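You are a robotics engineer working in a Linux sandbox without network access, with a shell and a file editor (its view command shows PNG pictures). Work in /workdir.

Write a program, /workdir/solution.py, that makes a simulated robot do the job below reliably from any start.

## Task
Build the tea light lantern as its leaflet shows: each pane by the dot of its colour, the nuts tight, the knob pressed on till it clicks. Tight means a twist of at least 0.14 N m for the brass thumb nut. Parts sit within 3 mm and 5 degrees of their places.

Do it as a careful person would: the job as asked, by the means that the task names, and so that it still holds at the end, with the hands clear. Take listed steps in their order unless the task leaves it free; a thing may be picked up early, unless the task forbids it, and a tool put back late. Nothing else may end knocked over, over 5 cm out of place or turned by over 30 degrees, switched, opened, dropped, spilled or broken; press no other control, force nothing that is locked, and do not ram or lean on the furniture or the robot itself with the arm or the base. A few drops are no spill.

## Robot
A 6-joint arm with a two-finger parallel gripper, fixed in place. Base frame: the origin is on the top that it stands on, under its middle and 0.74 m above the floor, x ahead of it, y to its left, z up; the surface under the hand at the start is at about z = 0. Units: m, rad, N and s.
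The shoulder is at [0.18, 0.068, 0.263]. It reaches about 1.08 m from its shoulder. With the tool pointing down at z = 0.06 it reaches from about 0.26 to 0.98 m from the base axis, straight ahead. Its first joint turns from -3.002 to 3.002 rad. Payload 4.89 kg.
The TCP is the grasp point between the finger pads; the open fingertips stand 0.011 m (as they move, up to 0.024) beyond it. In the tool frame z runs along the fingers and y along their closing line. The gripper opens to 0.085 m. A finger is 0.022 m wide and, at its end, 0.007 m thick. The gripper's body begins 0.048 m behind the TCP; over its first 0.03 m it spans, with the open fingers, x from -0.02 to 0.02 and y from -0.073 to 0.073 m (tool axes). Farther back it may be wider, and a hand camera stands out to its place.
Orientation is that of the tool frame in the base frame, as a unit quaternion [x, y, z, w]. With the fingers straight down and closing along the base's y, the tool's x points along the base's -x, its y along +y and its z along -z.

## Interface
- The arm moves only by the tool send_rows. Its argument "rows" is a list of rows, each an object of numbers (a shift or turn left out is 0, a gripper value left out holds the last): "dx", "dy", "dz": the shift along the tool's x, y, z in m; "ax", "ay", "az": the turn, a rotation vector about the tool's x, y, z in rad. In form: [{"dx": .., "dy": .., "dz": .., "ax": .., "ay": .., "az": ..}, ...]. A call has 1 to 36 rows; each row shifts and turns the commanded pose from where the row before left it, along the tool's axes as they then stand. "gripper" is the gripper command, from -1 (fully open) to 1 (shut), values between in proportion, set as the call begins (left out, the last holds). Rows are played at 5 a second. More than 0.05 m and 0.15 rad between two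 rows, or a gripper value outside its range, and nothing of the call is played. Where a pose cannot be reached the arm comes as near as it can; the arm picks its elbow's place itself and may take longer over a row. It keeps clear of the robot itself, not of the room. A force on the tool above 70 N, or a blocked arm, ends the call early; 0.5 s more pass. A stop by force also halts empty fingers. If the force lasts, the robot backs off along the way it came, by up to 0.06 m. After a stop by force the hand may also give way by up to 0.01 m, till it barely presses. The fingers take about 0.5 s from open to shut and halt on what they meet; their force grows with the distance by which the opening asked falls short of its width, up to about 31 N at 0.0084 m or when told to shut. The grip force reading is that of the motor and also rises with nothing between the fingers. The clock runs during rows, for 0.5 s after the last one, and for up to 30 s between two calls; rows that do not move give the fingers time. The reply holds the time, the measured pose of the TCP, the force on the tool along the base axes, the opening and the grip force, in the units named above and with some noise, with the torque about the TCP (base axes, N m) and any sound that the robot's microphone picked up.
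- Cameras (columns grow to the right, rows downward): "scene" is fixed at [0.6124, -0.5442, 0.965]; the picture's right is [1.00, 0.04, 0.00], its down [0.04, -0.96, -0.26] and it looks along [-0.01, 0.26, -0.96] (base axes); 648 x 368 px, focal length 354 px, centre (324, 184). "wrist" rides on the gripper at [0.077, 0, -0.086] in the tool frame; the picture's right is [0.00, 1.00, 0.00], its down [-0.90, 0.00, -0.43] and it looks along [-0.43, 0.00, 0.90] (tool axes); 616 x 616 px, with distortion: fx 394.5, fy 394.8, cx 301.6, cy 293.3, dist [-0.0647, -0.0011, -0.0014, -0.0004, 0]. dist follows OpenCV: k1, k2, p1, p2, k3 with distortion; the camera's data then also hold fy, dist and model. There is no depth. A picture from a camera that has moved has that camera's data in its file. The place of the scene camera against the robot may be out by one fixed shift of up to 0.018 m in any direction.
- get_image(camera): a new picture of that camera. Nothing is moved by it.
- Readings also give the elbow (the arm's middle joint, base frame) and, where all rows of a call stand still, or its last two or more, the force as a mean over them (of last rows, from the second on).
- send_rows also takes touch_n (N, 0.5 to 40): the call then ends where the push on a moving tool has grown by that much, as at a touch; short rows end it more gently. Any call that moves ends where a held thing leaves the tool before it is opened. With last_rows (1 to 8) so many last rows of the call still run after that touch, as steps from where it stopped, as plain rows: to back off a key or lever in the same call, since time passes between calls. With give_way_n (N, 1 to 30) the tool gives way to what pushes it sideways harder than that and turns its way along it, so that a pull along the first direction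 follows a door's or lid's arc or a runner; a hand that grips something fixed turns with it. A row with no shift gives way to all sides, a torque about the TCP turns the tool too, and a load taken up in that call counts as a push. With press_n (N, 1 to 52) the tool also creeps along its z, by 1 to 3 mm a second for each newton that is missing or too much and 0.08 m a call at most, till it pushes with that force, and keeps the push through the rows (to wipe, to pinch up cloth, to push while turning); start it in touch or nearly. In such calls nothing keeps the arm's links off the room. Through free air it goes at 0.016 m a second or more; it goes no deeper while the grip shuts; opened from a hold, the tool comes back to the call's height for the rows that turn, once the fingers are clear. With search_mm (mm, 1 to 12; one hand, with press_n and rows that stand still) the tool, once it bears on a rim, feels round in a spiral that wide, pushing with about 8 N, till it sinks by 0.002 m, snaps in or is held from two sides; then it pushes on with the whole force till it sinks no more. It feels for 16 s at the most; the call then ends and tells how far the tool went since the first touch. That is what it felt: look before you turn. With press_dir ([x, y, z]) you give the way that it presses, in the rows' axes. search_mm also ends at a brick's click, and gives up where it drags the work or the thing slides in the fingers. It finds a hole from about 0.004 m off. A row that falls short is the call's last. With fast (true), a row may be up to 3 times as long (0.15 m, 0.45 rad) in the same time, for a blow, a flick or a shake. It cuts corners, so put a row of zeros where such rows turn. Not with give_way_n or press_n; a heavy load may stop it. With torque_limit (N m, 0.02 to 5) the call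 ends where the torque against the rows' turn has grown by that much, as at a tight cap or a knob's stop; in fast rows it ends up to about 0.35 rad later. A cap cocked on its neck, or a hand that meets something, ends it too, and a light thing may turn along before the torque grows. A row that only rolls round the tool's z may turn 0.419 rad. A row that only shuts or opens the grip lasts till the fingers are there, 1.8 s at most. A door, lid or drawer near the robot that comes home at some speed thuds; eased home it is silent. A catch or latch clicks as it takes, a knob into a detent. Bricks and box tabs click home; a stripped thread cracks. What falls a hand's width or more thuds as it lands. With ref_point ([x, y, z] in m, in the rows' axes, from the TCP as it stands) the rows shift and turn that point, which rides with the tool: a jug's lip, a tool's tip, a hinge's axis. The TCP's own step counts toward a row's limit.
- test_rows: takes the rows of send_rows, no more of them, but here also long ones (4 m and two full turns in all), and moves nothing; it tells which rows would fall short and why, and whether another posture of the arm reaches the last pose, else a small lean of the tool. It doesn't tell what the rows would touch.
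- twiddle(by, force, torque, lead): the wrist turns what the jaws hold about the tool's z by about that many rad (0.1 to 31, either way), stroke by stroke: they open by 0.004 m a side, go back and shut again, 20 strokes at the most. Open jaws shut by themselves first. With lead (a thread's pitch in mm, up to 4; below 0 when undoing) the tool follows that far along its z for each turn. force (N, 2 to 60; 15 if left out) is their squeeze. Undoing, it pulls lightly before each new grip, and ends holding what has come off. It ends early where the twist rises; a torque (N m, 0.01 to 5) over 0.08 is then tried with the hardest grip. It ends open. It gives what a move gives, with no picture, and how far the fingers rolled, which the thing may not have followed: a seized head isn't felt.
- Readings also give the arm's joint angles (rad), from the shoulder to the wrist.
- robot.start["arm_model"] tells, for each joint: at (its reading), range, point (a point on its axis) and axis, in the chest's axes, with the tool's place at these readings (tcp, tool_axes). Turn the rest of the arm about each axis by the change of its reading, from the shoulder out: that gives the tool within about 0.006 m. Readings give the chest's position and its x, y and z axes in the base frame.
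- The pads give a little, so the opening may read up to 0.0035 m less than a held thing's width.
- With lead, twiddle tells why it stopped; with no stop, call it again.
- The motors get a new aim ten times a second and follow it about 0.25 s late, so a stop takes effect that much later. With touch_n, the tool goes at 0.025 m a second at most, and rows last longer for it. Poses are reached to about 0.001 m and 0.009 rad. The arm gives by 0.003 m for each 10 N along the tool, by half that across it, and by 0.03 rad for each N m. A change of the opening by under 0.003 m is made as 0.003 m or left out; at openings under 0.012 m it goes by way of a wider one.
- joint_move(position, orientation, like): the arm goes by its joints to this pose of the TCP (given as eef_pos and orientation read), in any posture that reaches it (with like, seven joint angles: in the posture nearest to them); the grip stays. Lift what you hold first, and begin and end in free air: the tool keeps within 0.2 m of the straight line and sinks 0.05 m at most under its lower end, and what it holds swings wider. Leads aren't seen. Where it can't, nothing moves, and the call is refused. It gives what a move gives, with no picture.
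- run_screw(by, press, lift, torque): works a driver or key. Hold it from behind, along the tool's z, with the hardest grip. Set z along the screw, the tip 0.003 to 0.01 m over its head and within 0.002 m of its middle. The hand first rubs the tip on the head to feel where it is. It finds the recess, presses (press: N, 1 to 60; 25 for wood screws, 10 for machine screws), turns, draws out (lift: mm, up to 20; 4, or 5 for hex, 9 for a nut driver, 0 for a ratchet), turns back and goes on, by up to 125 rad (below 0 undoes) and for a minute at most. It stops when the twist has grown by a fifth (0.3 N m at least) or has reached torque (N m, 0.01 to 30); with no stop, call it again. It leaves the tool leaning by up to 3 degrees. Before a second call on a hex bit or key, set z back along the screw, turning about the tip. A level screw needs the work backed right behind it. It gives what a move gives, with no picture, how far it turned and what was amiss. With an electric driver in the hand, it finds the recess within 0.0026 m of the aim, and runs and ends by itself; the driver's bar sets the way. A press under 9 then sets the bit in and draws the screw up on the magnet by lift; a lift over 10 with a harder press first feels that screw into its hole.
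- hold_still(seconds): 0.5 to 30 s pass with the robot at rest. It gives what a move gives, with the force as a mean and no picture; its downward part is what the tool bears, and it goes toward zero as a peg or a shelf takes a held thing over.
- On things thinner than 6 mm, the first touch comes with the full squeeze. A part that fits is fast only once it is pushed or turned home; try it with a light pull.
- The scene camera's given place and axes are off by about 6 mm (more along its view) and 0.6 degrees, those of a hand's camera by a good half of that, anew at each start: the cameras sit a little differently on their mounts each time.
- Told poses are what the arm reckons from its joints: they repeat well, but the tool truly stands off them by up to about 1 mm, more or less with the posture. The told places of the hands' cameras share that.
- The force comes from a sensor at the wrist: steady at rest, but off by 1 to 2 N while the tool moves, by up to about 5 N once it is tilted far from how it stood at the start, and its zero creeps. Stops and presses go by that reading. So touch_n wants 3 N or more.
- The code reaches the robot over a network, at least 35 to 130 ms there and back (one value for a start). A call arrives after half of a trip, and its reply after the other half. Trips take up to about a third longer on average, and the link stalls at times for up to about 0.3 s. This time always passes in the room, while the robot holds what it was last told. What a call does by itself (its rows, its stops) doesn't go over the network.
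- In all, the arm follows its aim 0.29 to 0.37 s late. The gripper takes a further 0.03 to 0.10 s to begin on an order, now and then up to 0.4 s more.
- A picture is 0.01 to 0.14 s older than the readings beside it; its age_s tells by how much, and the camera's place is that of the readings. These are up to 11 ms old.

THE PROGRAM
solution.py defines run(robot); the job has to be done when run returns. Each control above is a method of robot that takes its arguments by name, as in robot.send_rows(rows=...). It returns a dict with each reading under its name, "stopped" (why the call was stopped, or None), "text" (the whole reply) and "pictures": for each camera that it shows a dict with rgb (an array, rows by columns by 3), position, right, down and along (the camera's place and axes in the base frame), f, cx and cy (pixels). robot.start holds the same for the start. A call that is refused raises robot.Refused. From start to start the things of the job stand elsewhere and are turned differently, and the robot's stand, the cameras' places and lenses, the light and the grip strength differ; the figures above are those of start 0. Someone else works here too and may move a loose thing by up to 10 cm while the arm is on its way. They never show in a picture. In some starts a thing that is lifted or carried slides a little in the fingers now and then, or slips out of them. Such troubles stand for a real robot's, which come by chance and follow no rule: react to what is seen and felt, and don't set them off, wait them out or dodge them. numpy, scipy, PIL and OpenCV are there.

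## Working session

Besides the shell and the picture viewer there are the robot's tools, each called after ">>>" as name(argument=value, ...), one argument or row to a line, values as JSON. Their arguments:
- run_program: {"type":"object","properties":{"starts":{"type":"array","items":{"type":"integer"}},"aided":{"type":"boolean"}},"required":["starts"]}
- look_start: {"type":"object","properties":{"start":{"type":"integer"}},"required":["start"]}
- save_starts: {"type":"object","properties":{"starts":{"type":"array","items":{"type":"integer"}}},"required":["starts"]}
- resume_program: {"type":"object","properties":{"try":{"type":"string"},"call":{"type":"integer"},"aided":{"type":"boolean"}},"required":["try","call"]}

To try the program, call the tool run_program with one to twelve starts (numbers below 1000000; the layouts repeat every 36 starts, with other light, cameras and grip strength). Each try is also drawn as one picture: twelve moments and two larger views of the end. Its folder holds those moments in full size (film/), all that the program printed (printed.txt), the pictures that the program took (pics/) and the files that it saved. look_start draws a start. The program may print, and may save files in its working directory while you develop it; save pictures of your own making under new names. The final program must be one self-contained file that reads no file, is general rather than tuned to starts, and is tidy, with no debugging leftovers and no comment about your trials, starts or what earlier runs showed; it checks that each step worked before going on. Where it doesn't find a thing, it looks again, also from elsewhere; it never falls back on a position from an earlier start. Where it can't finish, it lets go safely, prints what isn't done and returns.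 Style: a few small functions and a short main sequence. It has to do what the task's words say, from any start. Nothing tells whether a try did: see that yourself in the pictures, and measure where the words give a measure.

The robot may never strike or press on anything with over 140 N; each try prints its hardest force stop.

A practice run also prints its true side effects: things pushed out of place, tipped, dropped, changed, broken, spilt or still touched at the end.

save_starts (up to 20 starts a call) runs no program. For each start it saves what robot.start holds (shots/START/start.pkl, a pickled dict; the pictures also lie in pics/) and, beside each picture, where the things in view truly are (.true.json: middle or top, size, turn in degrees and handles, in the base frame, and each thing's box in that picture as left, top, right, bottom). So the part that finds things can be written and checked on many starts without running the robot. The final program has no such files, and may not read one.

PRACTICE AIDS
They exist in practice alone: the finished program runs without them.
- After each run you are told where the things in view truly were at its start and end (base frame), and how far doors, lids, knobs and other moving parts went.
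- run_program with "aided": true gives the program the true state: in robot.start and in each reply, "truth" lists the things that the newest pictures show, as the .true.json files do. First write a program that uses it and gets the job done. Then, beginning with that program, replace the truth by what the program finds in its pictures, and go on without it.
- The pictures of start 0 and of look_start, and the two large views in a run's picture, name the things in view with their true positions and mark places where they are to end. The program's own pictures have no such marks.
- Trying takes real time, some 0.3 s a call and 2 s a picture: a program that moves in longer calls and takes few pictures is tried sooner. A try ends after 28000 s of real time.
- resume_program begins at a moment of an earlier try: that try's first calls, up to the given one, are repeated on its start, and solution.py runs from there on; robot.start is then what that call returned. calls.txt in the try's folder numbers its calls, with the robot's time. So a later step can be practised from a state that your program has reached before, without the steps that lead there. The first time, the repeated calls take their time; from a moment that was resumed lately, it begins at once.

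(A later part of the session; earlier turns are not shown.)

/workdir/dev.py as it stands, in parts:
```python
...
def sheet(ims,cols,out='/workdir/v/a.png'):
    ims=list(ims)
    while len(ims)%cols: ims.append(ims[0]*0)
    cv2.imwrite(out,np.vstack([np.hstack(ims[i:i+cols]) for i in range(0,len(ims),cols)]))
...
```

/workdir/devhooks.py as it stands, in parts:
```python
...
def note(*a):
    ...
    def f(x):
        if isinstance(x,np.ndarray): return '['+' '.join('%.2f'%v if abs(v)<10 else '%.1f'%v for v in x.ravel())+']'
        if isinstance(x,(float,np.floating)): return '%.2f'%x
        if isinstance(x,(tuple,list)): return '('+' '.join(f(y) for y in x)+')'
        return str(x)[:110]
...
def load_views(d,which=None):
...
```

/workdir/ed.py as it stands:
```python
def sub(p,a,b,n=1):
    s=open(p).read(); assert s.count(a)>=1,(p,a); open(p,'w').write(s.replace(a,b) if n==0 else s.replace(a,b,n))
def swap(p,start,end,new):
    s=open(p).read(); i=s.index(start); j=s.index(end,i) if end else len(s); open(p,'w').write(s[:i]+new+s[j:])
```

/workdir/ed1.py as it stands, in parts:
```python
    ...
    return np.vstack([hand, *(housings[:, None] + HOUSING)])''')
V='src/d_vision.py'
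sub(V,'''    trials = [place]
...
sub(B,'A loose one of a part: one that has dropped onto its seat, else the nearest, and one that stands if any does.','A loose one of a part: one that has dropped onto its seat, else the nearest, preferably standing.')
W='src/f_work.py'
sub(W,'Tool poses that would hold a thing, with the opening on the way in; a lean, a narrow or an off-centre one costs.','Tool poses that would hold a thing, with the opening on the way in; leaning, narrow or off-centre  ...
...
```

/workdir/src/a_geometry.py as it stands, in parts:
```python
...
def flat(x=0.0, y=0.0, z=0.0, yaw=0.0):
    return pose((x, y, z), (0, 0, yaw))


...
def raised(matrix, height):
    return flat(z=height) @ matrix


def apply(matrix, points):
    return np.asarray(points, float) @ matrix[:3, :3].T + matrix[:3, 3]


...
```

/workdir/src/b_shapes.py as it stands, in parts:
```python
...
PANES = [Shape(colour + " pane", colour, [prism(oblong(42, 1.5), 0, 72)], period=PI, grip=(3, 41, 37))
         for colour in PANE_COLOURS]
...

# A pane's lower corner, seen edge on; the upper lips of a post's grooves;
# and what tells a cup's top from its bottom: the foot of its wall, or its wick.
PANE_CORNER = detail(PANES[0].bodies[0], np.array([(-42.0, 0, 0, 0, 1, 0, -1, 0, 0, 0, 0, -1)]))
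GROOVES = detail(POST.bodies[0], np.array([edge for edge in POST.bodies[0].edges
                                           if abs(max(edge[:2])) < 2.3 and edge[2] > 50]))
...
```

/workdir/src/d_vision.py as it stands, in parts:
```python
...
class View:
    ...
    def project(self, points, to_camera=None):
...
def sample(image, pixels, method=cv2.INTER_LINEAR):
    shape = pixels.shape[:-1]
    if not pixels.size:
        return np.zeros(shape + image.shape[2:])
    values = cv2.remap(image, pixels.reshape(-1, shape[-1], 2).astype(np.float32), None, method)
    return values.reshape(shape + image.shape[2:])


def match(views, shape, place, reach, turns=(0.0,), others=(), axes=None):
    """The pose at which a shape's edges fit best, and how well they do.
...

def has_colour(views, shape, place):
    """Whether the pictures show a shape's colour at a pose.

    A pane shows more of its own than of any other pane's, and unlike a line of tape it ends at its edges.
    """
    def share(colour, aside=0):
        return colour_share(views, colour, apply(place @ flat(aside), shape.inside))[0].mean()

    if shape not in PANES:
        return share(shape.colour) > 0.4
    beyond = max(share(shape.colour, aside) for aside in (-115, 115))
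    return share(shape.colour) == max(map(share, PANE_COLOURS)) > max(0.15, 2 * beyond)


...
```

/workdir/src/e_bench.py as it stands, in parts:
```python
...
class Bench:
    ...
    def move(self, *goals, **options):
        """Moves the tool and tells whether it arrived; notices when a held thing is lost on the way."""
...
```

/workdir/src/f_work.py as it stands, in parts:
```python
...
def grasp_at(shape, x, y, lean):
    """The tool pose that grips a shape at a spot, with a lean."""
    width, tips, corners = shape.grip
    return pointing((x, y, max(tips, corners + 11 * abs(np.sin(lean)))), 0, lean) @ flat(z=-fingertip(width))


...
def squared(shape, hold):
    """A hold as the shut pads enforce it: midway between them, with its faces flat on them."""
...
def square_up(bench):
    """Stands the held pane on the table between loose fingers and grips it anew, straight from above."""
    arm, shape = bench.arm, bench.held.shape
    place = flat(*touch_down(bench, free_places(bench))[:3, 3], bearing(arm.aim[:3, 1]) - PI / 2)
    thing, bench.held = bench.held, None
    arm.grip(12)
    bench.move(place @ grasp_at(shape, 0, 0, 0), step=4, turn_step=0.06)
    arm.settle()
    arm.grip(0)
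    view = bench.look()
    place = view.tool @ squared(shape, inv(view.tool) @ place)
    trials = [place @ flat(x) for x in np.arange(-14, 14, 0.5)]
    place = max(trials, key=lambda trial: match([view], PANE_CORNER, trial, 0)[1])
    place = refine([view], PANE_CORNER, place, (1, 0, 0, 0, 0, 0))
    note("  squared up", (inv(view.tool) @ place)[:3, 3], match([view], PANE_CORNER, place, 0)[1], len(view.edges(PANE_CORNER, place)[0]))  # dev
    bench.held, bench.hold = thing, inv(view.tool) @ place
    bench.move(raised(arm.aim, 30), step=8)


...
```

```bash
cd /workdir; cat > x1.py <<'E'
from dev import *
import pickle
d='runs/048_start114'
ts={int(f[-7:-4]):pickle.load(open(f,'rb'))['t'] for f in glob.glob(d+'/view*.pkl')}
ks=[min(ts,key=lambda k:abs(ts[k]-t)) for t in (747,829,860,888,912,991)]
vs=load_views(d,ks); ims=[]
for v in vs:
    place=v.tool@inv(grasp_at(PANES[0],0,0,0))
    xs=np.arange(-16,16.1,1)
    sc=[match([v],PANE_CORNER,place@flat(x),0)[1]*31 for x in xs]
    print(v.number,np.round(sc,1))
    q=v.project(apply(place,[(-42+x,0,0) for x in (-14,0,14)]))
    c=q[1].round().astype(int); h=45; z=5
    im=cv2.resize(v.rgb[c[1]-h:c[1]+h,c[0]-h:c[0]+h,::-1],None,fx=z,fy=z,interpolation=cv2.INTER_CUBIC)
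    for p in (q-c+h+.5)*z: cv2.line(im,(int(p[0])+40,int(p[1])),(int(p[0])+70,int(p[1])),(0,0,255),1)
    ims.append(im)
sheet(ims,3)
E
python x1.py; grep -h "squared up" runs/04[18]*/log.txt runs/034*/log.txt | awk '{printf "%s ", $4}'
```

```text
101 [-0.1  0.2 -0.  -0.   0.1  0.1  0.1 -0.   0.  -0.  -0.  -0.1 -0.   0.3  0.1  0.5  0.  -0.  -0.3  0.1 -0.2 -0.   0.   0.   0.1 -0.2  0.   0.1  0.   0.  -0.1  0.1 -0. ]
108 [-0.1 -0.  -0.2 -0.1  0.3 -0.   0.   0.4  0.2  0.1 -0.  -0.1 -0.1 -0.1 -0.2 -0.1 -0.1  0.   0.  -0.  -0.3 -0.3 -0.1  0.  -0.   0.  -0.  -0.   0.2  0.9  0.6  0.3 -0.5]
110 [-0.1 -0.1 -0.1  1.   0.8  0.1 -0.4  0.  -0.7 -0.3 -0.8 -0.5 -0.7 -0.7 -0.5 -0.6 -0.6 -0.7 -0.7 -0.4 -0.6 -0.3 -0.3 -0.3 -0.5 -0.7 -0.8 -0.7 -0.6 -0.7 -0.4 -0.4 -0.6]
112 [-0.2 -0.1 -0.2 -0.2 -0.2 -0.2  0.3  0.6  0.1  0.2 -0.1 -0.  -0.3 -0.   0.1 -0.  -0.  -0.  -0.  -0.1  0.  -0.  -0.1 -0.1 -0.2 -0.1  0.1  0.3  1.   0.9 -0.2 -0.2 -0.3]
114 [-0.1  0.1  1.   0.8 -0.3 -0.7 -0.2 -0.5 -0.4 -0.4 -0.7 -0.5 -0.6 -0.5 -0.7 -0.6 -0.5 -0.5 -0.6  0.1 -0.5 -0.3 -0.1  0.2 -0.5 -0.6 -0.6 -0.6 -0.3 -0.5 -0.5 -0.6 -0.3]
120 [-0.  -0.  -0.1 -0.  -0.1  0.2 -0.1  0.1  0.7  0.1 -0.  -0.  -0.1  0.2  0.  -0.  -0.1 -0.  -0.   0.  -0.1 -0.1  0.  -0.1  0.2 -0.  -0.1 -0.1  0.   0.   0.9  0.9 -0.2]
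[0.28 [-1.14 [-0.73 [-0.72 [0.32 [-0.60 [-0.52 [-0.13 [1.21 [-1.74 [-0.80 [-0.73 [-1.18 [0.98 [-0.42 [-0.31 [-0.62 [-0.16 [0.50 [1.14 [-13.4 [12.7 [-12.2 [13.8 [-14.1 [14.2 [8.00 [-0.26 [-1.67 [0.40 [-1.09 [0.22 [-1.14 [-1.12 [-0.15 [0.08 [0.12 [-0.41 [-0.47 [-0.27 [-1.24 [-0.33 [-1.62 [-4.35 [-1.22 [-0.29 [0.65 [4.92 [-1.00 [-0.19 [-0.03 [0.49 [0.02 
```

View /workdir/v/a.png

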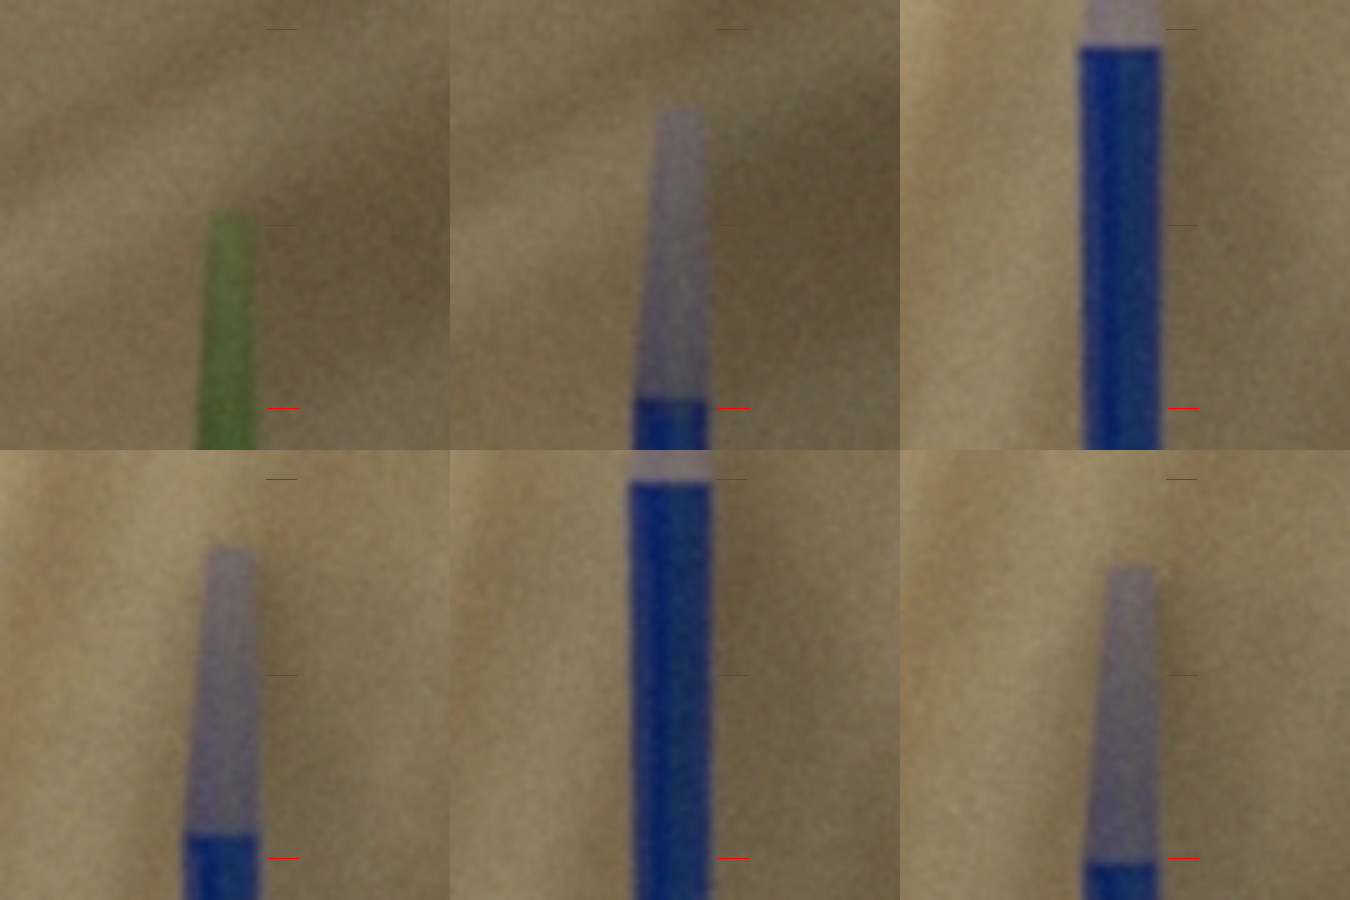

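```bash
cd /workdir; cat > e1.py <<'E'
from ed import *
p='src/d_vision.py'
sub(p,'''def has_colour(''','''def slide_to_tint(view, place):
    """The pose of a pane that is seen edge on, slid along to where its tint begins on the table."""
    steps = np.arange(-20, 20, 0.25)
    points = apply(place, [[(x - 42, y, 0) for x in steps] for y in (-7, -0.5, 0.5, 7)])
    tint = np.tensordot((-0.5, 0.5, 0.5, -0.5), sample(view.tones, view.project(points))[..., 1:], 1)
    return place @ flat(steps[np.argmin(np.cumsum(norm(tint, axis=1) - 0.09))])


def has_colour(''')
p='src/f_work.py'
swap(p,'''    place = view.tool @ squared(shape, inv(view.tool) @ place)
    trials =''','''    bench.held, bench.hold = thing, inv(view.tool) @ place
    bench.move(raised(arm.aim, 30)''','''    place = slide_to_tint(view, view.tool @ squared(shape, inv(view.tool) @ place))
    note("  squared up", (inv(view.tool) @ place)[:3, 3])  # dev
''')
p='src/b_shapes.py'
swap(p,'''# A pane's lower corner''','''GROOVES =''','''# The upper lips of a post's grooves, and what tells a cup's top from its bottom: the foot of its wall, or its wick.
''')
E
python e1.py; cat > x1.py <<'E'
from dev import *
import pickle,re
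for d in sorted(glob.glob('runs/048_*')):
    ev=[(int(l.split()[0]),float(l.split('[')[1].split()[0])) for l in open(d+'/log.txt') if 'squared up' in l]
    if not ev: continue
    ts={int(f[-7:-4]):pickle.load(open(f,'rb'))['t'] for f in glob.glob(d+'/view*.pkl')}
    for t,x in ev:
        v=load_views(d,[min(ts,key=lambda k:abs(ts[k]-t))])[0]
        place=v.tool@inv(grasp_at(PANES[0],0,0,0))
        q=slide_to_tint(v,place)
        pts=apply(q,[[(x-42,y,0) for x in (-8,-4,-2,-1,-.5,0,.5,1,2,4)] for y in (-7,-.5,.5,7)])
        tint=norm(np.tensordot((-.5,.5,.5,-.5),sample(v.tones,v.project(pts))[...,1:],1),axis=1)
        print(d[-3:],t,x,(inv(v.tool)@q)[0,3].round(2),tint)
E
python x1.py
```

```text
105 484 -0.73 0.0 [0.03 0.03 0.04 0.04 0.05 0.07 0.15 0.26 0.33 0.36]
105 567 -1.18 -0.5 [0.02 0.03 0.02 0.02 0.03 0.09 0.21 0.34 0.48 0.5 ]
105 653 0.98 1.25 [0.02 0.04 0.04 0.04 0.04 0.06 0.14 0.24 0.31 0.31]
105 737 -0.42 0.0 [0.02 0.01 0.02 0.   0.02 0.08 0.19 0.3  0.36 0.38]
106 430 -0.31 0.5 [0.05 0.06 0.06 0.06 0.06 0.08 0.15 0.25 0.34 0.35]
106 558 -0.62 -0.25 [0.05 0.05 0.05 0.05 0.06 0.08 0.17 0.27 0.32 0.31]
114 584 -0.16 0.5 [0.02 0.02 0.02 0.   0.02 0.06 0.14 0.25 0.33 0.32]
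114 669 0.5 1.0 [0.01 0.01 0.03 0.04 0.04 0.06 0.15 0.26 0.41 0.45]
114 747 1.14 1.25 [0.02 0.02 0.01 0.02 0.03 0.08 0.17 0.24 0.26 0.29]
114 829 -13.4 9.25 [0.01 0.03 0.01 0.01 0.03 0.06 0.13 0.21 0.25 0.26]
114 860 12.7 20.0 [0.04 0.05 0.21 0.3  0.3  0.29 0.28 0.28 0.3  0.28]
114 888 -12.2 9.75 [0.04 0.03 0.01 0.01 0.01 0.05 0.14 0.22 0.27 0.25]
114 912 13.8 20.0 [0.05 0.06 0.28 0.29 0.28 0.29 0.29 0.3  0.28 0.26]
114 940 -14.1 8.75 [0.05 0.03 0.   0.02 0.03 0.08 0.18 0.24 0.26 0.28]
114 966 14.2 20.0 [0.04 0.05 0.3  0.3  0.3  0.29 0.29 0.28 0.29 0.27]
114 991 8.0 8.25 [0.05 0.01 0.01 0.03 0.01 0.08 0.18 0.25 0.26 0.26]
115 444 -0.26 0.25 [0.02 0.01 0.01 0.01 0.   0.05 0.16 0.29 0.34 0.33]
115 522 -1.67 -1.0 [0.02 0.01 0.01 0.01 0.02 0.07 0.19 0.35 0.48 0.5 ]
115 608 0.4 0.5 [0.01 0.   0.01 0.01 0.02 0.08 0.21 0.29 0.32 0.34]
115 687 -1.09 -0.75 [0.02 0.01 0.   0.   0.01 0.07 0.2  0.32 0.37 0.38]
```

```bash
cd /workdir && ls && grep -n "def slide_to_tint" -A32 src/d_vision.py && grep -n "def square_up" -A45 src/*.py
```

```text
__pycache__
build.sh
cal0.py
cols.pkl
dev.py
devhooks.py
dims.py
drops.py
e1.py
e10.py
e11.py
e12.py
e13.py
e14.py
e15.py
e16.py
e17.py
e18.py
e19.py
e2.py
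e20.py
e21.py
e22.py
e23.py
e24.py
e25.py
e26.py
e27.py
e28.py
e29.py
e3.py
e30.py
e31.py
e32.py
e33.py
e34.py
e35.py
e36.py
e37.py
e38.py
e39.py
e4.py
e40.py
e41.py
e42.py
e5.py
e6.py
e7.py
e8.py
e9.py
ed.py
ed1.py
fl.sh
geo.py
grooves.pkl
lib0.py
lint.py
make_final.py
mont.py
mounts.pkl
old
panes.pkl
pics
runs
shots
shows.py
slips.py
sm.sh
solution.py
src
start0
t1.py
t2.py
tab.py
tr.py
v
vis0.py
vw.py
x1.py
x103.py
x90.py
x_drop.py
x_drop2.py
x_drop3.py
x_drop4.py
x_flip.py
x_nut.py
x_nut2.py
377:def slide_to_tint(view, place):
378-    """The pose of a pane that is seen edge on, slid along to where its tint begins on the table."""
379-    steps = np.arange(-20, 20, 0.25)
380-    points = apply(place, [[(x - 42, y, 0) for x in steps] for y in (-7, -0.5, 0.5, 7)])
381-    tint = np.tensordot((-0.5, 0.5, 0.5, -0.5), sample(view.tones, view.project(points))[..., 1:], 1)
382-    return place @ flat(steps[np.argmin(np.cumsum(norm(tint, axis=1) - 0.09))])
383-
384-
385-def has_colour(views, shape, place):
386-    """Whether the pictures show a shape's colour at a pose.
387-
388-    A pane shows more of its own than of any other pane's, and unlike a line of tape it ends at its edges.
389-    """
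390-    def share(colour, aside=0):
391-        return colour_share(views, colour, apply(place @ flat(aside), shape.inside))[0].mean()
392-
393-    if shape not in PANES:
394-        return share(shape.colour) > 0.4
395-    beyond = max(share(shape.colour, aside) for aside in (-115, 115))
396-    return share(shape.colour) == max(map(share, PANE_COLOURS)) > max(0.15, 2 * beyond)
397-
398-
399-def tone(views, place, outline, z):
400-    """The typical colour along a level outline."""
401-    points = apply(place, np.c_[outline, np.full(len(outline), z)])
402-    return np.median(np.vstack([sample(view.tones, view.project(points)) for view in views]), axis=0)
403-
404-
405-def nearest_turn(place, before, period):
406-    """A pose turned by whole periods to be most like an earlier one."""
407-    return place @ flat(yaw=-round(yaw_of(inv(before) @ place) / period) * period)
src/f_work.py:400:def square_up(bench):
src/f_work.py-401-    """Stands the held pane on the table between loose fingers and grips it anew, straight from above."""
src/f_work.py-402-    arm, shape = bench.arm, bench.held.shape
src/f_work.py-403-    place = flat(*touch_down(bench, free_places(bench))[:3, 3], bearing(arm.aim[:3, 1]) - PI / 2)
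src/f_work.py-404-    thing, bench.held = bench.held, None
src/f_work.py-405-    arm.grip(12)
src/f_work.py-406-    bench.move(place @ grasp_at(shape, 0, 0, 0), step=4, turn_step=0.06)
src/f_work.py-407-    arm.settle()
src/f_work.py-408-    arm.grip(0)
src/f_work.py-409-    view = bench.look()
src/f_work.py-410-    place = slide_to_tint(view, view.tool @ squared(shape, inv(view.tool) @ place))
src/f_work.py-411-    note("  squared up", (inv(view.tool) @ place)[:3, 3])  # dev
src/f_work.py-412-    bench.held, bench.hold = thing, inv(view.tool) @ place
src/f_work.py-413-    bench.move(raised(arm.aim, 30), step=8)
src/f_work.py-414-
src/f_work.py-415-
src/f_work.py-416-def lay_flat(bench):
src/f_work.py-417-    """Lays a pane that is held by its side edges on the table again."""
src/f_work.py-418-    thing = bench.held
src/f_work.py-419-    lying = FLAT_PANES[PANES.index(thing.shape.part)]
src/f_work.py-420-    thing.shape, bench.hold = lying, bench.hold @ thing.shape.rest @ inv(lying.rest)
src/f_work.py-421-    set_down(bench)
src/f_work.py-422-
src/f_work.py-423-
src/f_work.py-424-def regrip(bench):
src/f_work.py-425-    shape = bench.held.shape
src/f_work.py-426-    if shape.part in PANES:
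src/f_work.py-427-        (square_up if shape in PANES else lay_flat)(bench)
src/f_work.py-428-    else:
src/f_work.py-429-        (set_down if shape is shape.part else stand_up)(bench)
src/f_work.py-430-
src/f_work.py-431-
src/f_work.py-432-def feel_top(bench, shape, seat):
src/f_work.py-433-    """Feels with the shut fingers whether the pane or cup on a seat is all the way down."""
src/f_work.py-434-    arm = bench.arm
src/f_work.py-435-    top = bench.lantern.pose @ raised(seat, FEELING_HEIGHTS[shape])
src/f_work.py-436-    tools = sorted((top @ flat(yaw=yaw) @ pointing((0, 3.5, fingertip(0)), 0)
src/f_work.py-437-                    for yaw in np.arange(0, 2 * PI, shape.period or PI / 2)),
src/f_work.py-438-                   key=lambda tool: norm(turn_of(inv(arm.aim) @ tool)))
src/f_work.py-439-    arm.grip(0)
src/f_work.py-440-    tool = next((tool for tool in tools if bench.travel(raised(tool, 45))), None)
src/f_work.py-441-    if tool is None:
src/f_work.py-442-        raise Trouble(f"the top of the {shape.name} is out of reach")
src/f_work.py-443-    if bench.move(raised(tool, 5), step=4, touch_n=10):
src/f_work.py-444-        bench.move(raised(tool, -6), step=1, touch_n=4)
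src/f_work.py-445-    height = (arm.pose - tool)[2, 3]
```

```bash
cd /workdir && grep -n "def grasps" -A60 src/f_work.py; cat build.sh; cat ed.py; wc -l src/*.py
```

```text
44:def grasps(thing):
45-    """Tool poses that would hold a thing, with the opening on the way in; leaning, narrow or off-centre ones cost."""
46-    shape = thing.shape
47-    yaws = np.arange(0, 2 * PI, PI if shape.period == PI else PI / 2 if shape.period else PI / 12)
48-    yaws += PI / 2 * (shape is POST_BY_ENDS)
49-    places = {FRAME: [(0, FRAME_WALL), (0, -FRAME_WALL)], LYING_POST: [(x, 0) for x in range(-30, 31, 15)],
50-              **{pane: [(18, 0)] for pane in FLAT_PANES}}
51-    tight = 18 if shape in PANES else 9
52-    leans, fits = np.arange(-60, 61, 6) * DEG, {(18, 0), (tight, 0), (tight, 5), (tight, -5)}
53-    for lean, yaw, (x, y), (spare, shift) in itertools.product(leans, yaws, places.get(shape, [(0, 0)]), fits):
54-        x += shift - np.clip(lean * 25, -14, 14) * (shape in PANES) + 3.5 * np.sign(lean) * (shape.tilt == 180)
55-        tool = thing.pose @ flat(yaw=yaw) @ grasp_at(shape, x, y, lean)
56-        yield 12 * abs(lean) + (18 - spare) / 4 + abs(shift) / 2, (tool, shape.grip[0] + spare)
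57-
58-
59-def placings(bench, shape, hold, seat):
60-    """The turns in which a thing held like this can be set on its seat; the best comes first."""
61-    if shape is NUT and (tilt_of(hold) < PI - 3 * DEG or abs(hold[0, 3]) > 2.5):
62-        return []
63-    if shape is not shape.part:
64-        seat = raised(seat, EDGE_GRIP_DROP) @ inv(shape.rest)
65-    found = []
66-    first = 0 if shape.period else -yaw_of(inv(hold))
67-    for yaw in first + np.arange(0, 2 * PI, shape.period or PI / 4):
68-        tool = bench.lantern.pose @ seat @ flat(yaw=yaw) @ inv(hold)
69-        if reachable(tool) and reachable(raised(tool, 140 - seat[2, 3])):
70-            room = clearance(hand_points(tool, shape.grip[0] + 8), [bench.lantern])
71-            if room > 1.2:
72-                found.append((max(0, 5 - room) + strain(tool), yaw))
73-    return [seat @ flat(yaw=yaw) for _, yaw in sorted(found)]
74-
75-
76-@functools.cache
77-def tipped_back(shape, degrees):
78-    return Tipped(shape.part, shape.tilt - degrees, shape.waist, shape.grip[0])
79-
80-
81-def overturns(shape, hold):
82-    """A fallen thing's shape and hold after turns about the pads that bring it to its next rest; the greatest first."""
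83-    yaws = (0, PI) if shape in FLAT_PANES else (0,) if shape.period else yaw_of(inv(hold)) + np.array((0, PI))
84-    for degrees, yaw in itertools.product((0,) if shape in FLAT_PANES else (0, 5, 10, 15), yaws):
85-        after = tipped_back(shape, min(shape.tilt, 90) - (degrees // 3 if shape.part is POST else degrees))
86-        new_hold = hold @ flat(yaw=yaw) @ shape.rest @ inv(after.rest)
87-        palm = apply(inv(new_hold), HAND_BODY)
88-        tips = apply(inv(new_hold), np.vstack(fingers(round(shape.grip[0]))))
89-        if palm[:, 2].min() > 4 and tips[:, 2].min() > -1.5 and tilt_of(new_hold) > PI - 66 * DEG:
90-            yield after, new_hold
91-
92-
93-def sequel(bench, shape, hold, seat):
94-    """What it costs later on to hold a thing like this."""
95-    if not shape.tilt:
96-        return 0 if seat is None or placings(bench, shape, hold, seat) else 6
97-    for after, new_hold in overturns(shape, hold):
98-        return 8 * (PI - tilt_of(new_hold)) ** 2 + (after.tilt - max(0, shape.tilt - 90)) / 4
99-    return 23
100-
101-
102-def sight_line(bench, tool, thing):
103-    """Points on the way from the camera to a thing."""
104-    return np.linspace((tool @ bench.seat)[:3, 3], thing.middle(), 16)
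#!/bin/bash
cd /workdir; cat src/*.py devhooks.py > solution.py; for a in "$@"; do if [ -f "$a" ]; then cat "$a" >> solution.py; else echo "$a" >> solution.py; fi; done; python lint.py
def sub(p,a,b,n=1):
    s=open(p).read(); assert s.count(a)>=1,(p,a); open(p,'w').write(s.replace(a,b) if n==0 else s.replace(a,b,n))
def swap(p,start,end,new):
    s=open(p).read(); i=s.index(start); j=s.index(end,i) if end else len(s); open(p,'w').write(s[:i]+new+s[j:])
   97 src/a_geometry.py
  227 src/b_shapes.py
  123 src/c_arm.py
  407 src/d_vision.py
  317 src/e_bench.py
  485 src/f_work.py
  145 src/g_main.py
 1801 total
```

```bash
cd /workdir && cat src/f_work.py | sed -n 1,43p; cat src/f_work.py | sed -n 104,400p
```

```text
# ---------------------------------------------------------------- choosing grasps and places

FRAME_WALL = 45.8
EDGE_GRIP_DROP = 44  # fingers on a pane's side edges have to stay above the rods; the grooves guide it from there
NUT_START, PITCH = 111, 1  # the height at which a nut meets its thread, and its way per turn
FIRST_TURN, TIGHT = 2.2, 0.2  # rad by which a nut is started, and N m at which it is left
FEELING_HEIGHTS = {COASTER: 8.5, HOLDER: 2, **{pane: pane.height for pane in PANES}}
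SPIRAL = [(0, 0), (0, 1.1), (0, -1.1), (1.2, 0), (-1.2, 0), *circle(2.1, count=8)]


def clearance(points, things):
    """How near the points come to any of the things."""
    gaps = [30.0]
    for thing in things:
        near = norm(points[:, :2] - thing.pose[:2, 3], axis=1) < thing.shape.radius + 30
        gaps.extend(thing.distance(points[near]))
    return min(gaps)


def doubt(points, views):
    """Grows with the points behind and under which no picture has shown the bare table; the low ones count most."""
    points = points[points[:, 2] < 250][::3]
    heights = points[:, 2]
    unseen, covered = colour_share(views, "table", np.array([points, points * (1, 1, 0)]))[0] == 0
    return (4 * np.average(unseen, weights=np.where(heights < 120, 3, 1)) + 4 * covered[heights < 160].mean()
            + np.log1p(unseen @ (heights < 40)))


def strain(tool):
    """Grows as a pose nears the end of the arm's range or the robot's own body."""
    first, roll, spare = posture(tool)
    wrist = norm((tool[:2, 3] - WRIST_TO_TCP * tool[:2, 2]) - (FIRST_AXIS, 0))
    return abs(roll) / 8 + max(0, 295 - wrist) / 4 + max(0, -1.88 - first) * 40 + max(0, 10 - spare) / 5


def grasp_at(shape, x, y, lean):
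    """The tool pose that grips a shape at a spot, with a lean."""
    width, tips, corners = shape.grip
    return pointing((x, y, max(tips, corners + 11 * abs(np.sin(lean)))), 0, lean) @ flat(z=-fingertip(width))


    return np.linspace((tool @ bench.seat)[:3, 3], thing.middle(), 16)


def blocked_before(bench, tool):
    """How often the fingers have met something in about this pose."""
    return sum(norm((tool - bump)[:3, 3]) < 30 and abs(tool[:3, 1] @ bump[:3, 1]) > 0.9 for bump in bench.bumps)


def plan_grasp(bench, thing, seat):
    """The best grasp that the arm can get to, its opening, and the way to the pose from which to look first."""
    def judge(tool, opening):
        if not (reachable(tool) and reachable(raised(tool, bench.lantern.shape.top() + HEADROOM))):
            return None
        points = hand_points(tool, opening)
        if clearance(points, others) < 1 or points[:, 2].min() < 0.5:
            return None
        room = min(clearance(points, others), clearance(apply(tool, HAND_BODY), others) - 6)
        hidden = sum(max(0, 10 - clearance(sight_line(bench, raised(tool, z), thing), others)) for z in (0, 80))
        return (doubt(points, bench.overview) + np.interp(room, (-5, 1, 12), (45, 2.5, 0))
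                + hidden / 8 * (thing.shape not in PANES) + strain(tool) + 5 * blocked_before(bench, tool)
                + sequel(bench, thing.shape, inv(tool) @ thing.pose, seat))

    others = bench.things(but=thing)
    for tool, opening in itertools.islice(best_first(list(grasps(thing)), judge), 60):
        way = bench.route(raised(tool, 80))
        if way and bench.arm.can_pass(*way, tool):
            note("grasp", thing.shape.name, thing.shape.tilt, tool[:3, 3], "posture", np.array(posture(tool)), "lean", (PI - tilt_of(tool)) / DEG, "way", len(way), "opening", opening, "hold x", (inv(tool) @ thing.pose)[0, 3])  # dev
            return tool, opening, way
    if thing.shape is LYING_POST:
        thing.shape = POST_BY_ENDS
        return plan_grasp(bench, thing, seat)
    raise Trouble(f"the {thing.shape.name} is out of reach")


def free_places(bench):
    """Poses on the bare table at which the held thing can be put down and taken up again; the best comes first."""
    def judge(place):
        cost = 0
        for tool in (place @ inv(bench.hold), place @ grasp_at(shape, 0, 0, -min(shape.tilt, 90) * DEG / 2)):
            points = hand_points(tool, shape.grip[0] + 18)
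            room = clearance(points, others)
            if room < 5 or points[:, 2].min() < -5 or not reachable(tool) or not reachable(raised(tool, 140)):
                return None
            cost += 2 * doubt(points, bench.overview) + (30 - room) / 10 + strain(tool)
        return cost

    shape, others, options = bench.held.shape, bench.things(but=bench.held), []
    middle, radii = bearing(bench.lantern.pose[:2, 3]), (8, shape.radius, shape.radius + 20, shape.radius + 55)
    turns = np.arange(0, 2 * PI, PI / 4) if shape.tilt or tilt_of(bench.hold) < PI - 0.3 else (0,)
    for distance, yaw in itertools.product(range(370, 800, 30), middle + np.arange(-0.84, 0.85, 0.06)):
        spot = heading(yaw) * distance
        rings = np.dstack([[circle(radius, *spot[:2], 16) for radius in radii], np.zeros((4, 16))])
        bare = colour_share(bench.overview, "table", rings)[0] > 0.25
        if (bare[:3].all() and clearance(rings[:3].reshape(-1, 3) + UP * 5, others) > 10
                and norm(spot - bench.lantern.pose[:3, 3]) > 165):
            cost = norm(spot - bench.arm.pose[:3, 3]) / 300 + 4 * (1 - bare[3].mean())
            options += [(cost, (flat(*spot, yaw + turn + PI - yaw_of(inv(bench.hold))),)) for turn in turns]
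    return [place for place, in itertools.islice(best_first(options, judge), 12)]


# ---------------------------------------------------------------- handling

def approach(bench, thing, seat):
    """Goes over a loose thing and measures it from there; gives the tool pose for the grasp and the opening."""
    tool, opening, way = plan_grasp(bench, thing, seat)
    shape, planned = thing.shape, thing.pose
    if not bench.move(*way, gripper=-1.0):
        raise Trouble(f"the way to the {shape.name} was blocked")
    views = []
    for aside in (45, -45) if shape in PANES else (0,):
        if aside:
            bench.move(way[-1] @ flat(y=aside, z=-20))
        views.append(bench.look())
    if not bench.recognise(views, thing, 8):
        raise Trouble(f"the {shape.name} has gone from its place")
    if shape in PANES and not has_colour(views, shape, thing.pose):
        bench.forget(thing)
        raise Trouble(f"what stands there is not the {shape.name}")
    if abs(yaw_of(inv(planned) @ thing.pose)) > 0.3:
        return approach(bench, thing, seat)
    return thing.pose @ inv(planned) @ tool, opening


def straddle(bench, tool):
    """Gets the fingers round a flat pane, which is hardly narrower than they open; tells whether that worked.

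    One finger comes down beside the pane and nudges it along while the other is let down.
    """
    def canted(degrees, aside, height):
        return hinge @ pose((0, aside, height), (-degrees * DEG, 0, 0)) @ inv(hinge) @ tool

    corner = min(apply(tool, [(x, FULL_GAP / 2, fingertip(FULL_GAP)) for x in (-11, 11)]), key=lambda point: point[2])
    hinge = flat(*corner, bearing(tool[:3, 1]) - PI / 2)
    bench.move(canted(4, 3, 4), step=4, touch_n=6)
    bench.move(canted(4, 3, -5), step=0.7, touch_n=3)
    level = (bench.arm.pose - canted(4, 3, 0))[2, 3] + 0.9
    note("  straddle", level, bench.arm.reply["ft_force"])  # dev
    bench.move(canted(4, 3, level), canted(4, -1, level), step=2)
    arrived = bench.move(canted(0, -3.5, level), step=0.5, touch_n=8)
    note("  straddled", arrived, (inv(hinge) @ bench.arm.pose @ inv(tool) @ hinge)[:3, 3], bench.arm.reply["ft_force"])  # dev
    return level < 1.5 and arrived


def pick(bench, thing, seat):
    """Takes a loose thing, after a last look with the fingers round it, and lifts it."""
    tool, opening = approach(bench, thing, seat)
    arm, shape = bench.arm, thing.shape
    width, tips, _ = shape.grip
    arm.grip(opening)
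    bench.move(raised(tool, 80))
    arrived = bench.move(raised(tool, shape.height - tips + 8), step=5, touch_n=6)
    arm.settle()
    if not (arrived and (straddle(bench, tool) if shape in FLAT_PANES else bench.move(tool, step=4, touch_n=6))):
        bench.bumps.append(tool)
        raise Trouble(f"the fingers met something beside the {shape.name}")
    if shape.part not in PANES:
        arm.settle()
        before = thing.pose
        if not bench.recognise([bench.look()], thing, 5) or norm((thing.pose - before)[:3, 3]) > 3:
            raise Trouble(f"the {shape.name} has gone from its place")
    if shape in PANES:
        arm.settle()
    arm.grip(width - (4 if shape.part is TEA_LIGHT else 10 if shape in FLAT_PANES else 5))
    note("  closed", width, arm.asked, arm.gap, arm.reply["grasp_force"])  # dev
    if arm.empty() or arm.gap > width + (1.2 if shape is NUT else 2.5):
        arm.grip(opening)
        bench.forget(thing)
        raise Trouble(f"the fingers did not close on the {shape.name} as they should")
    take_hold(bench, thing)
    bench.move(raised(arm.aim, 25), step=8)


def take_hold(bench, thing):
    """Measures how the fingers have closed on a thing."""
    view, shape = bench.look(), thing.shape
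    place = view.tool @ squared(shape, inv(view.tool) @ thing.pose)
    if shape in FLAT_PANES:
        place, _ = locate([view], shape, thing.pose, bench.things(but=thing), 8)
        place = nearest_turn(place, flat(yaw=bearing((view.tool - place)[:2, 3])), PI) @ shape.rest
        shape = thing.shape = tipped_back(shape, 90)
        place = place @ inv(shape.rest)
    elif shape not in PANES:
        along_pads = flat(*place[:3, 3], bearing(view.tool[:3, 1]) + PI / 2)
        place = refine([view], shape, place, (2, 0, 0, 0, 0, 0), bench.things(but=thing), along_pads)
    note("  hold moved", view.tool[:3, :3].T @ (place - thing.pose)[:3, 3], turn_of(inv(thing.pose) @ place) / DEG, match([view], shape, place, 0)[1])  # dev
    bench.held, bench.hold, bench.origin = thing, inv(view.tool) @ place, place
    bench.imprint = Imprint(view, shape, place)


def squared(shape, hold):
    """A hold as the shut pads enforce it: midway between them, with its faces flat on them."""
    closing = np.round(hold[1, :3]) if shape.period else unit(hold[1, :3] * (1, 1, 0))
    pads = flat(z=12)
    hold = pads @ pose(turn=swing(hold[:3, :3] @ closing, np.array([0, 1.0, 0]))) @ inv(pads) @ hold
    hold[1, 3] = np.sign(hold[1, 3]) * FRAME_WALL * (shape is FRAME)
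    return hold


def check_hold(bench, view):
    """Notices where the held thing has slid in the fingers. A post that hangs askew would jam on its rod."""
    hold, score = follow(view, bench.imprint, bench.hold)
    slide = view.tool[:3, :3] @ (hold - bench.hold)[:3, 3]
    note("  hold", (hold - bench.hold)[:3, 3], turn_of(hold @ inv(bench.hold)) / DEG, score, "gap", bench.arm.gap)  # dev
    show(view, bench.held.shape, view.tool @ hold)  # dev
    if score > GOOD_FIT and (norm(slide[:2]) > 1.3 or abs(slide[2]) > 2):
        note("  SLID")  # dev
        bench.hold = hold
        if bench.held.shape is POST:
            raise Trouble("the post has slid in the fingers")
    bench.held.pose = view.tool @ bench.hold


def line_up(bench, goal):
    """Brings the held thing's foot exactly to a pose."""
    arm = bench.arm
    bench.move(goal @ inv(bench.hold), step=15)
    for _ in range(5):
        miss = (goal - arm.pose @ bench.hold)[:3, 3]
        if abs(miss[:2]).max() < 0.58:
            break
        bench.move(pose(np.round(miss) * (1, 1, 0)) @ arm.aim)
    note("  miss", miss, _)  # dev


def foot_height(bench):
    return (bench.arm.pose @ bench.hold)[2, 3] - bench.lantern.pose[2, 3]


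def lower(bench, height, step, force):
    """Lowers the held thing's foot to a height; tells whether it got there without touching."""
    depth = foot_height(bench) - height
    arrived = depth < 0.5 or bench.move(raised(bench.arm.aim, -depth), step=step, touch_n=force)
    note("  lower", height, arrived, "foot", (inv(bench.lantern.pose) @ bench.arm.pose @ bench.hold)[:3, 3], np.array(bench.arm.reply["ft_force"]))  # dev
    return arrived


def sink(bench, entry, floor):
    """Feels the held thing in past an entry and down onto a floor; tells whether it rests there.

    A pane may have slid down in the fingers unseen, so it may come to rest early.
    """
    early = 26 if bench.held.shape in PANES else 2.3
    if lower(bench, max(entry - 4, floor + 1), 1, 4) and lower(bench, floor + 6, 3.5, 6):
        lower(bench, floor - 6, 1, 6)
    if floor + 1.5 < foot_height(bench) < max(entry - 3, floor + 4):
        lower(bench, floor - 6, 1, 10)
    return foot_height(bench) - floor < early


def start_thread(bench):
    """Turns the held nut under a light push and tries it with a light pull; tells whether it has caught."""
    bench.arm.act(bench.robot.send_rows(rows=[{"az": FIRST_TURN / 8}] * 8, press_n=2))
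    note("  started", foot_height(bench), posture(bench.arm.pose)[1], bench.arm.reply["ft_force"])  # dev
    return not bench.move(raised(bench.arm.aim, 7), step=0.7, touch_n=6)


def sight(bench):
    """Checks the hold and the lantern's place in a new picture."""
    view = bench.look()
    if bench.held.shape not in PANES:
        check_hold(bench, view)
    bench.locate_lantern(view)


def insert(bench, seat, entry):
    """Sets the held thing on its seat, feeling round in a spiral where it catches on the rim."""
    shape = bench.held.shape
    over = raised(seat, entry + 5 - seat[2, 3])
    high = raised(seat, bench.lantern.shape.top() + HEADROOM - seat[2, 3])
    if not bench.travel(bench.lantern.pose @ high @ inv(bench.hold)):
        raise Trouble("the way to the lantern was blocked")
    sight(bench)
    bench.move(bench.lantern.pose @ high @ inv(bench.hold))
    if shape in PANES:
        line_up(bench, bench.lantern.pose @ raised(over, 25))
    if not bench.move(bench.lantern.pose @ raised(over, 3) @ inv(bench.hold), step=4, touch_n=5):
        raise Trouble(f"the {shape.name} met something over the lantern")
    for attempt, offset in enumerate(SPIRAL[:5] if shape in PANES else SPIRAL):
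        if attempt % 3 == 0:
            sight(bench)
        line_up(bench, bench.lantern.pose @ over @ flat(*offset))
        if sink(bench, entry, seat[2, 3]) and (shape is not NUT or start_thread(bench)):
            return
        stuck_inside = shape in (POST, *PANES) and foot_height(bench) < entry - 12
        bench.move(raised(bench.arm.aim, entry + 5 - foot_height(bench)), step=8)
        if stuck_inside:
            break
    raise Trouble(f"the {shape.name} would not go into its place")


def release(bench):
    """Opens the fingers a little and draws them up, clear of the thing."""
    thing, bench.held = bench.held, None
    thing.pose = bench.arm.pose @ bench.hold
    bench.arm.grip(thing.shape.grip[0] + 8)
    bench.move(raised(bench.arm.aim, 10), raised(bench.arm.aim, 70))
    bench.arm.grip(FULL_GAP)


def touch_down(bench, places):
    """Lowers the held thing onto the first of the places that the arm can get to, and gives that place."""
    for place in places:
        way = bench.route(raised(place, 90) @ inv(bench.hold))
        if way and bench.arm.can_pass(*way, place @ inv(bench.hold)):
            note("touch down", bench.held.shape.name, bench.held.shape.tilt, place[:3, 3], "lean", 180 - tilt_of(bench.hold) / DEG)  # dev
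            if bench.move(*way) and lower(bench, place[2, 3] + 30, 5, 6):
                line_up(bench, raised(place, 30))
                if lower(bench, place[2, 3] + 6, 3, 5):
                    lower(bench, place[2, 3] - 12, 1, 5)
                return place
    raise Trouble(f"there is no place to put the {bench.held.shape.name} down")


def set_down(bench):
    """Puts the held thing on the bare table or back where it was; a pane rather goes back into its rack."""
    thing, places, back = bench.held, free_places(bench), [bench.origin, bench.origin @ flat(yaw=PI)]
    place = touch_down(bench, back + places if thing.shape in PANES else places + back[:1])
    release(bench)
    thing.pose = flat(*thing.pose[:2, 3], place[2, 3], yaw_of(place))


def stand_up(bench):
    """Turns the held, fallen thing as far upright as the hand can, puts it down and sees how it comes to rest."""
    thing = bench.held
    for shape, hold in [*overturns(thing.shape, bench.hold), (thing.shape, bench.hold)]:
        thing.shape, bench.hold = shape, hold
        if places := free_places(bench):
            break
    touch_down(bench, places)
    release(bench)
    bench.forget(thing)
    bench.inspect(thing.middle(), apply(thing.pose, (-100, 0, 0)))
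    if bench.lacking(thing.shape.part):
        bench.review(thing.middle())


def square_up(bench):
```

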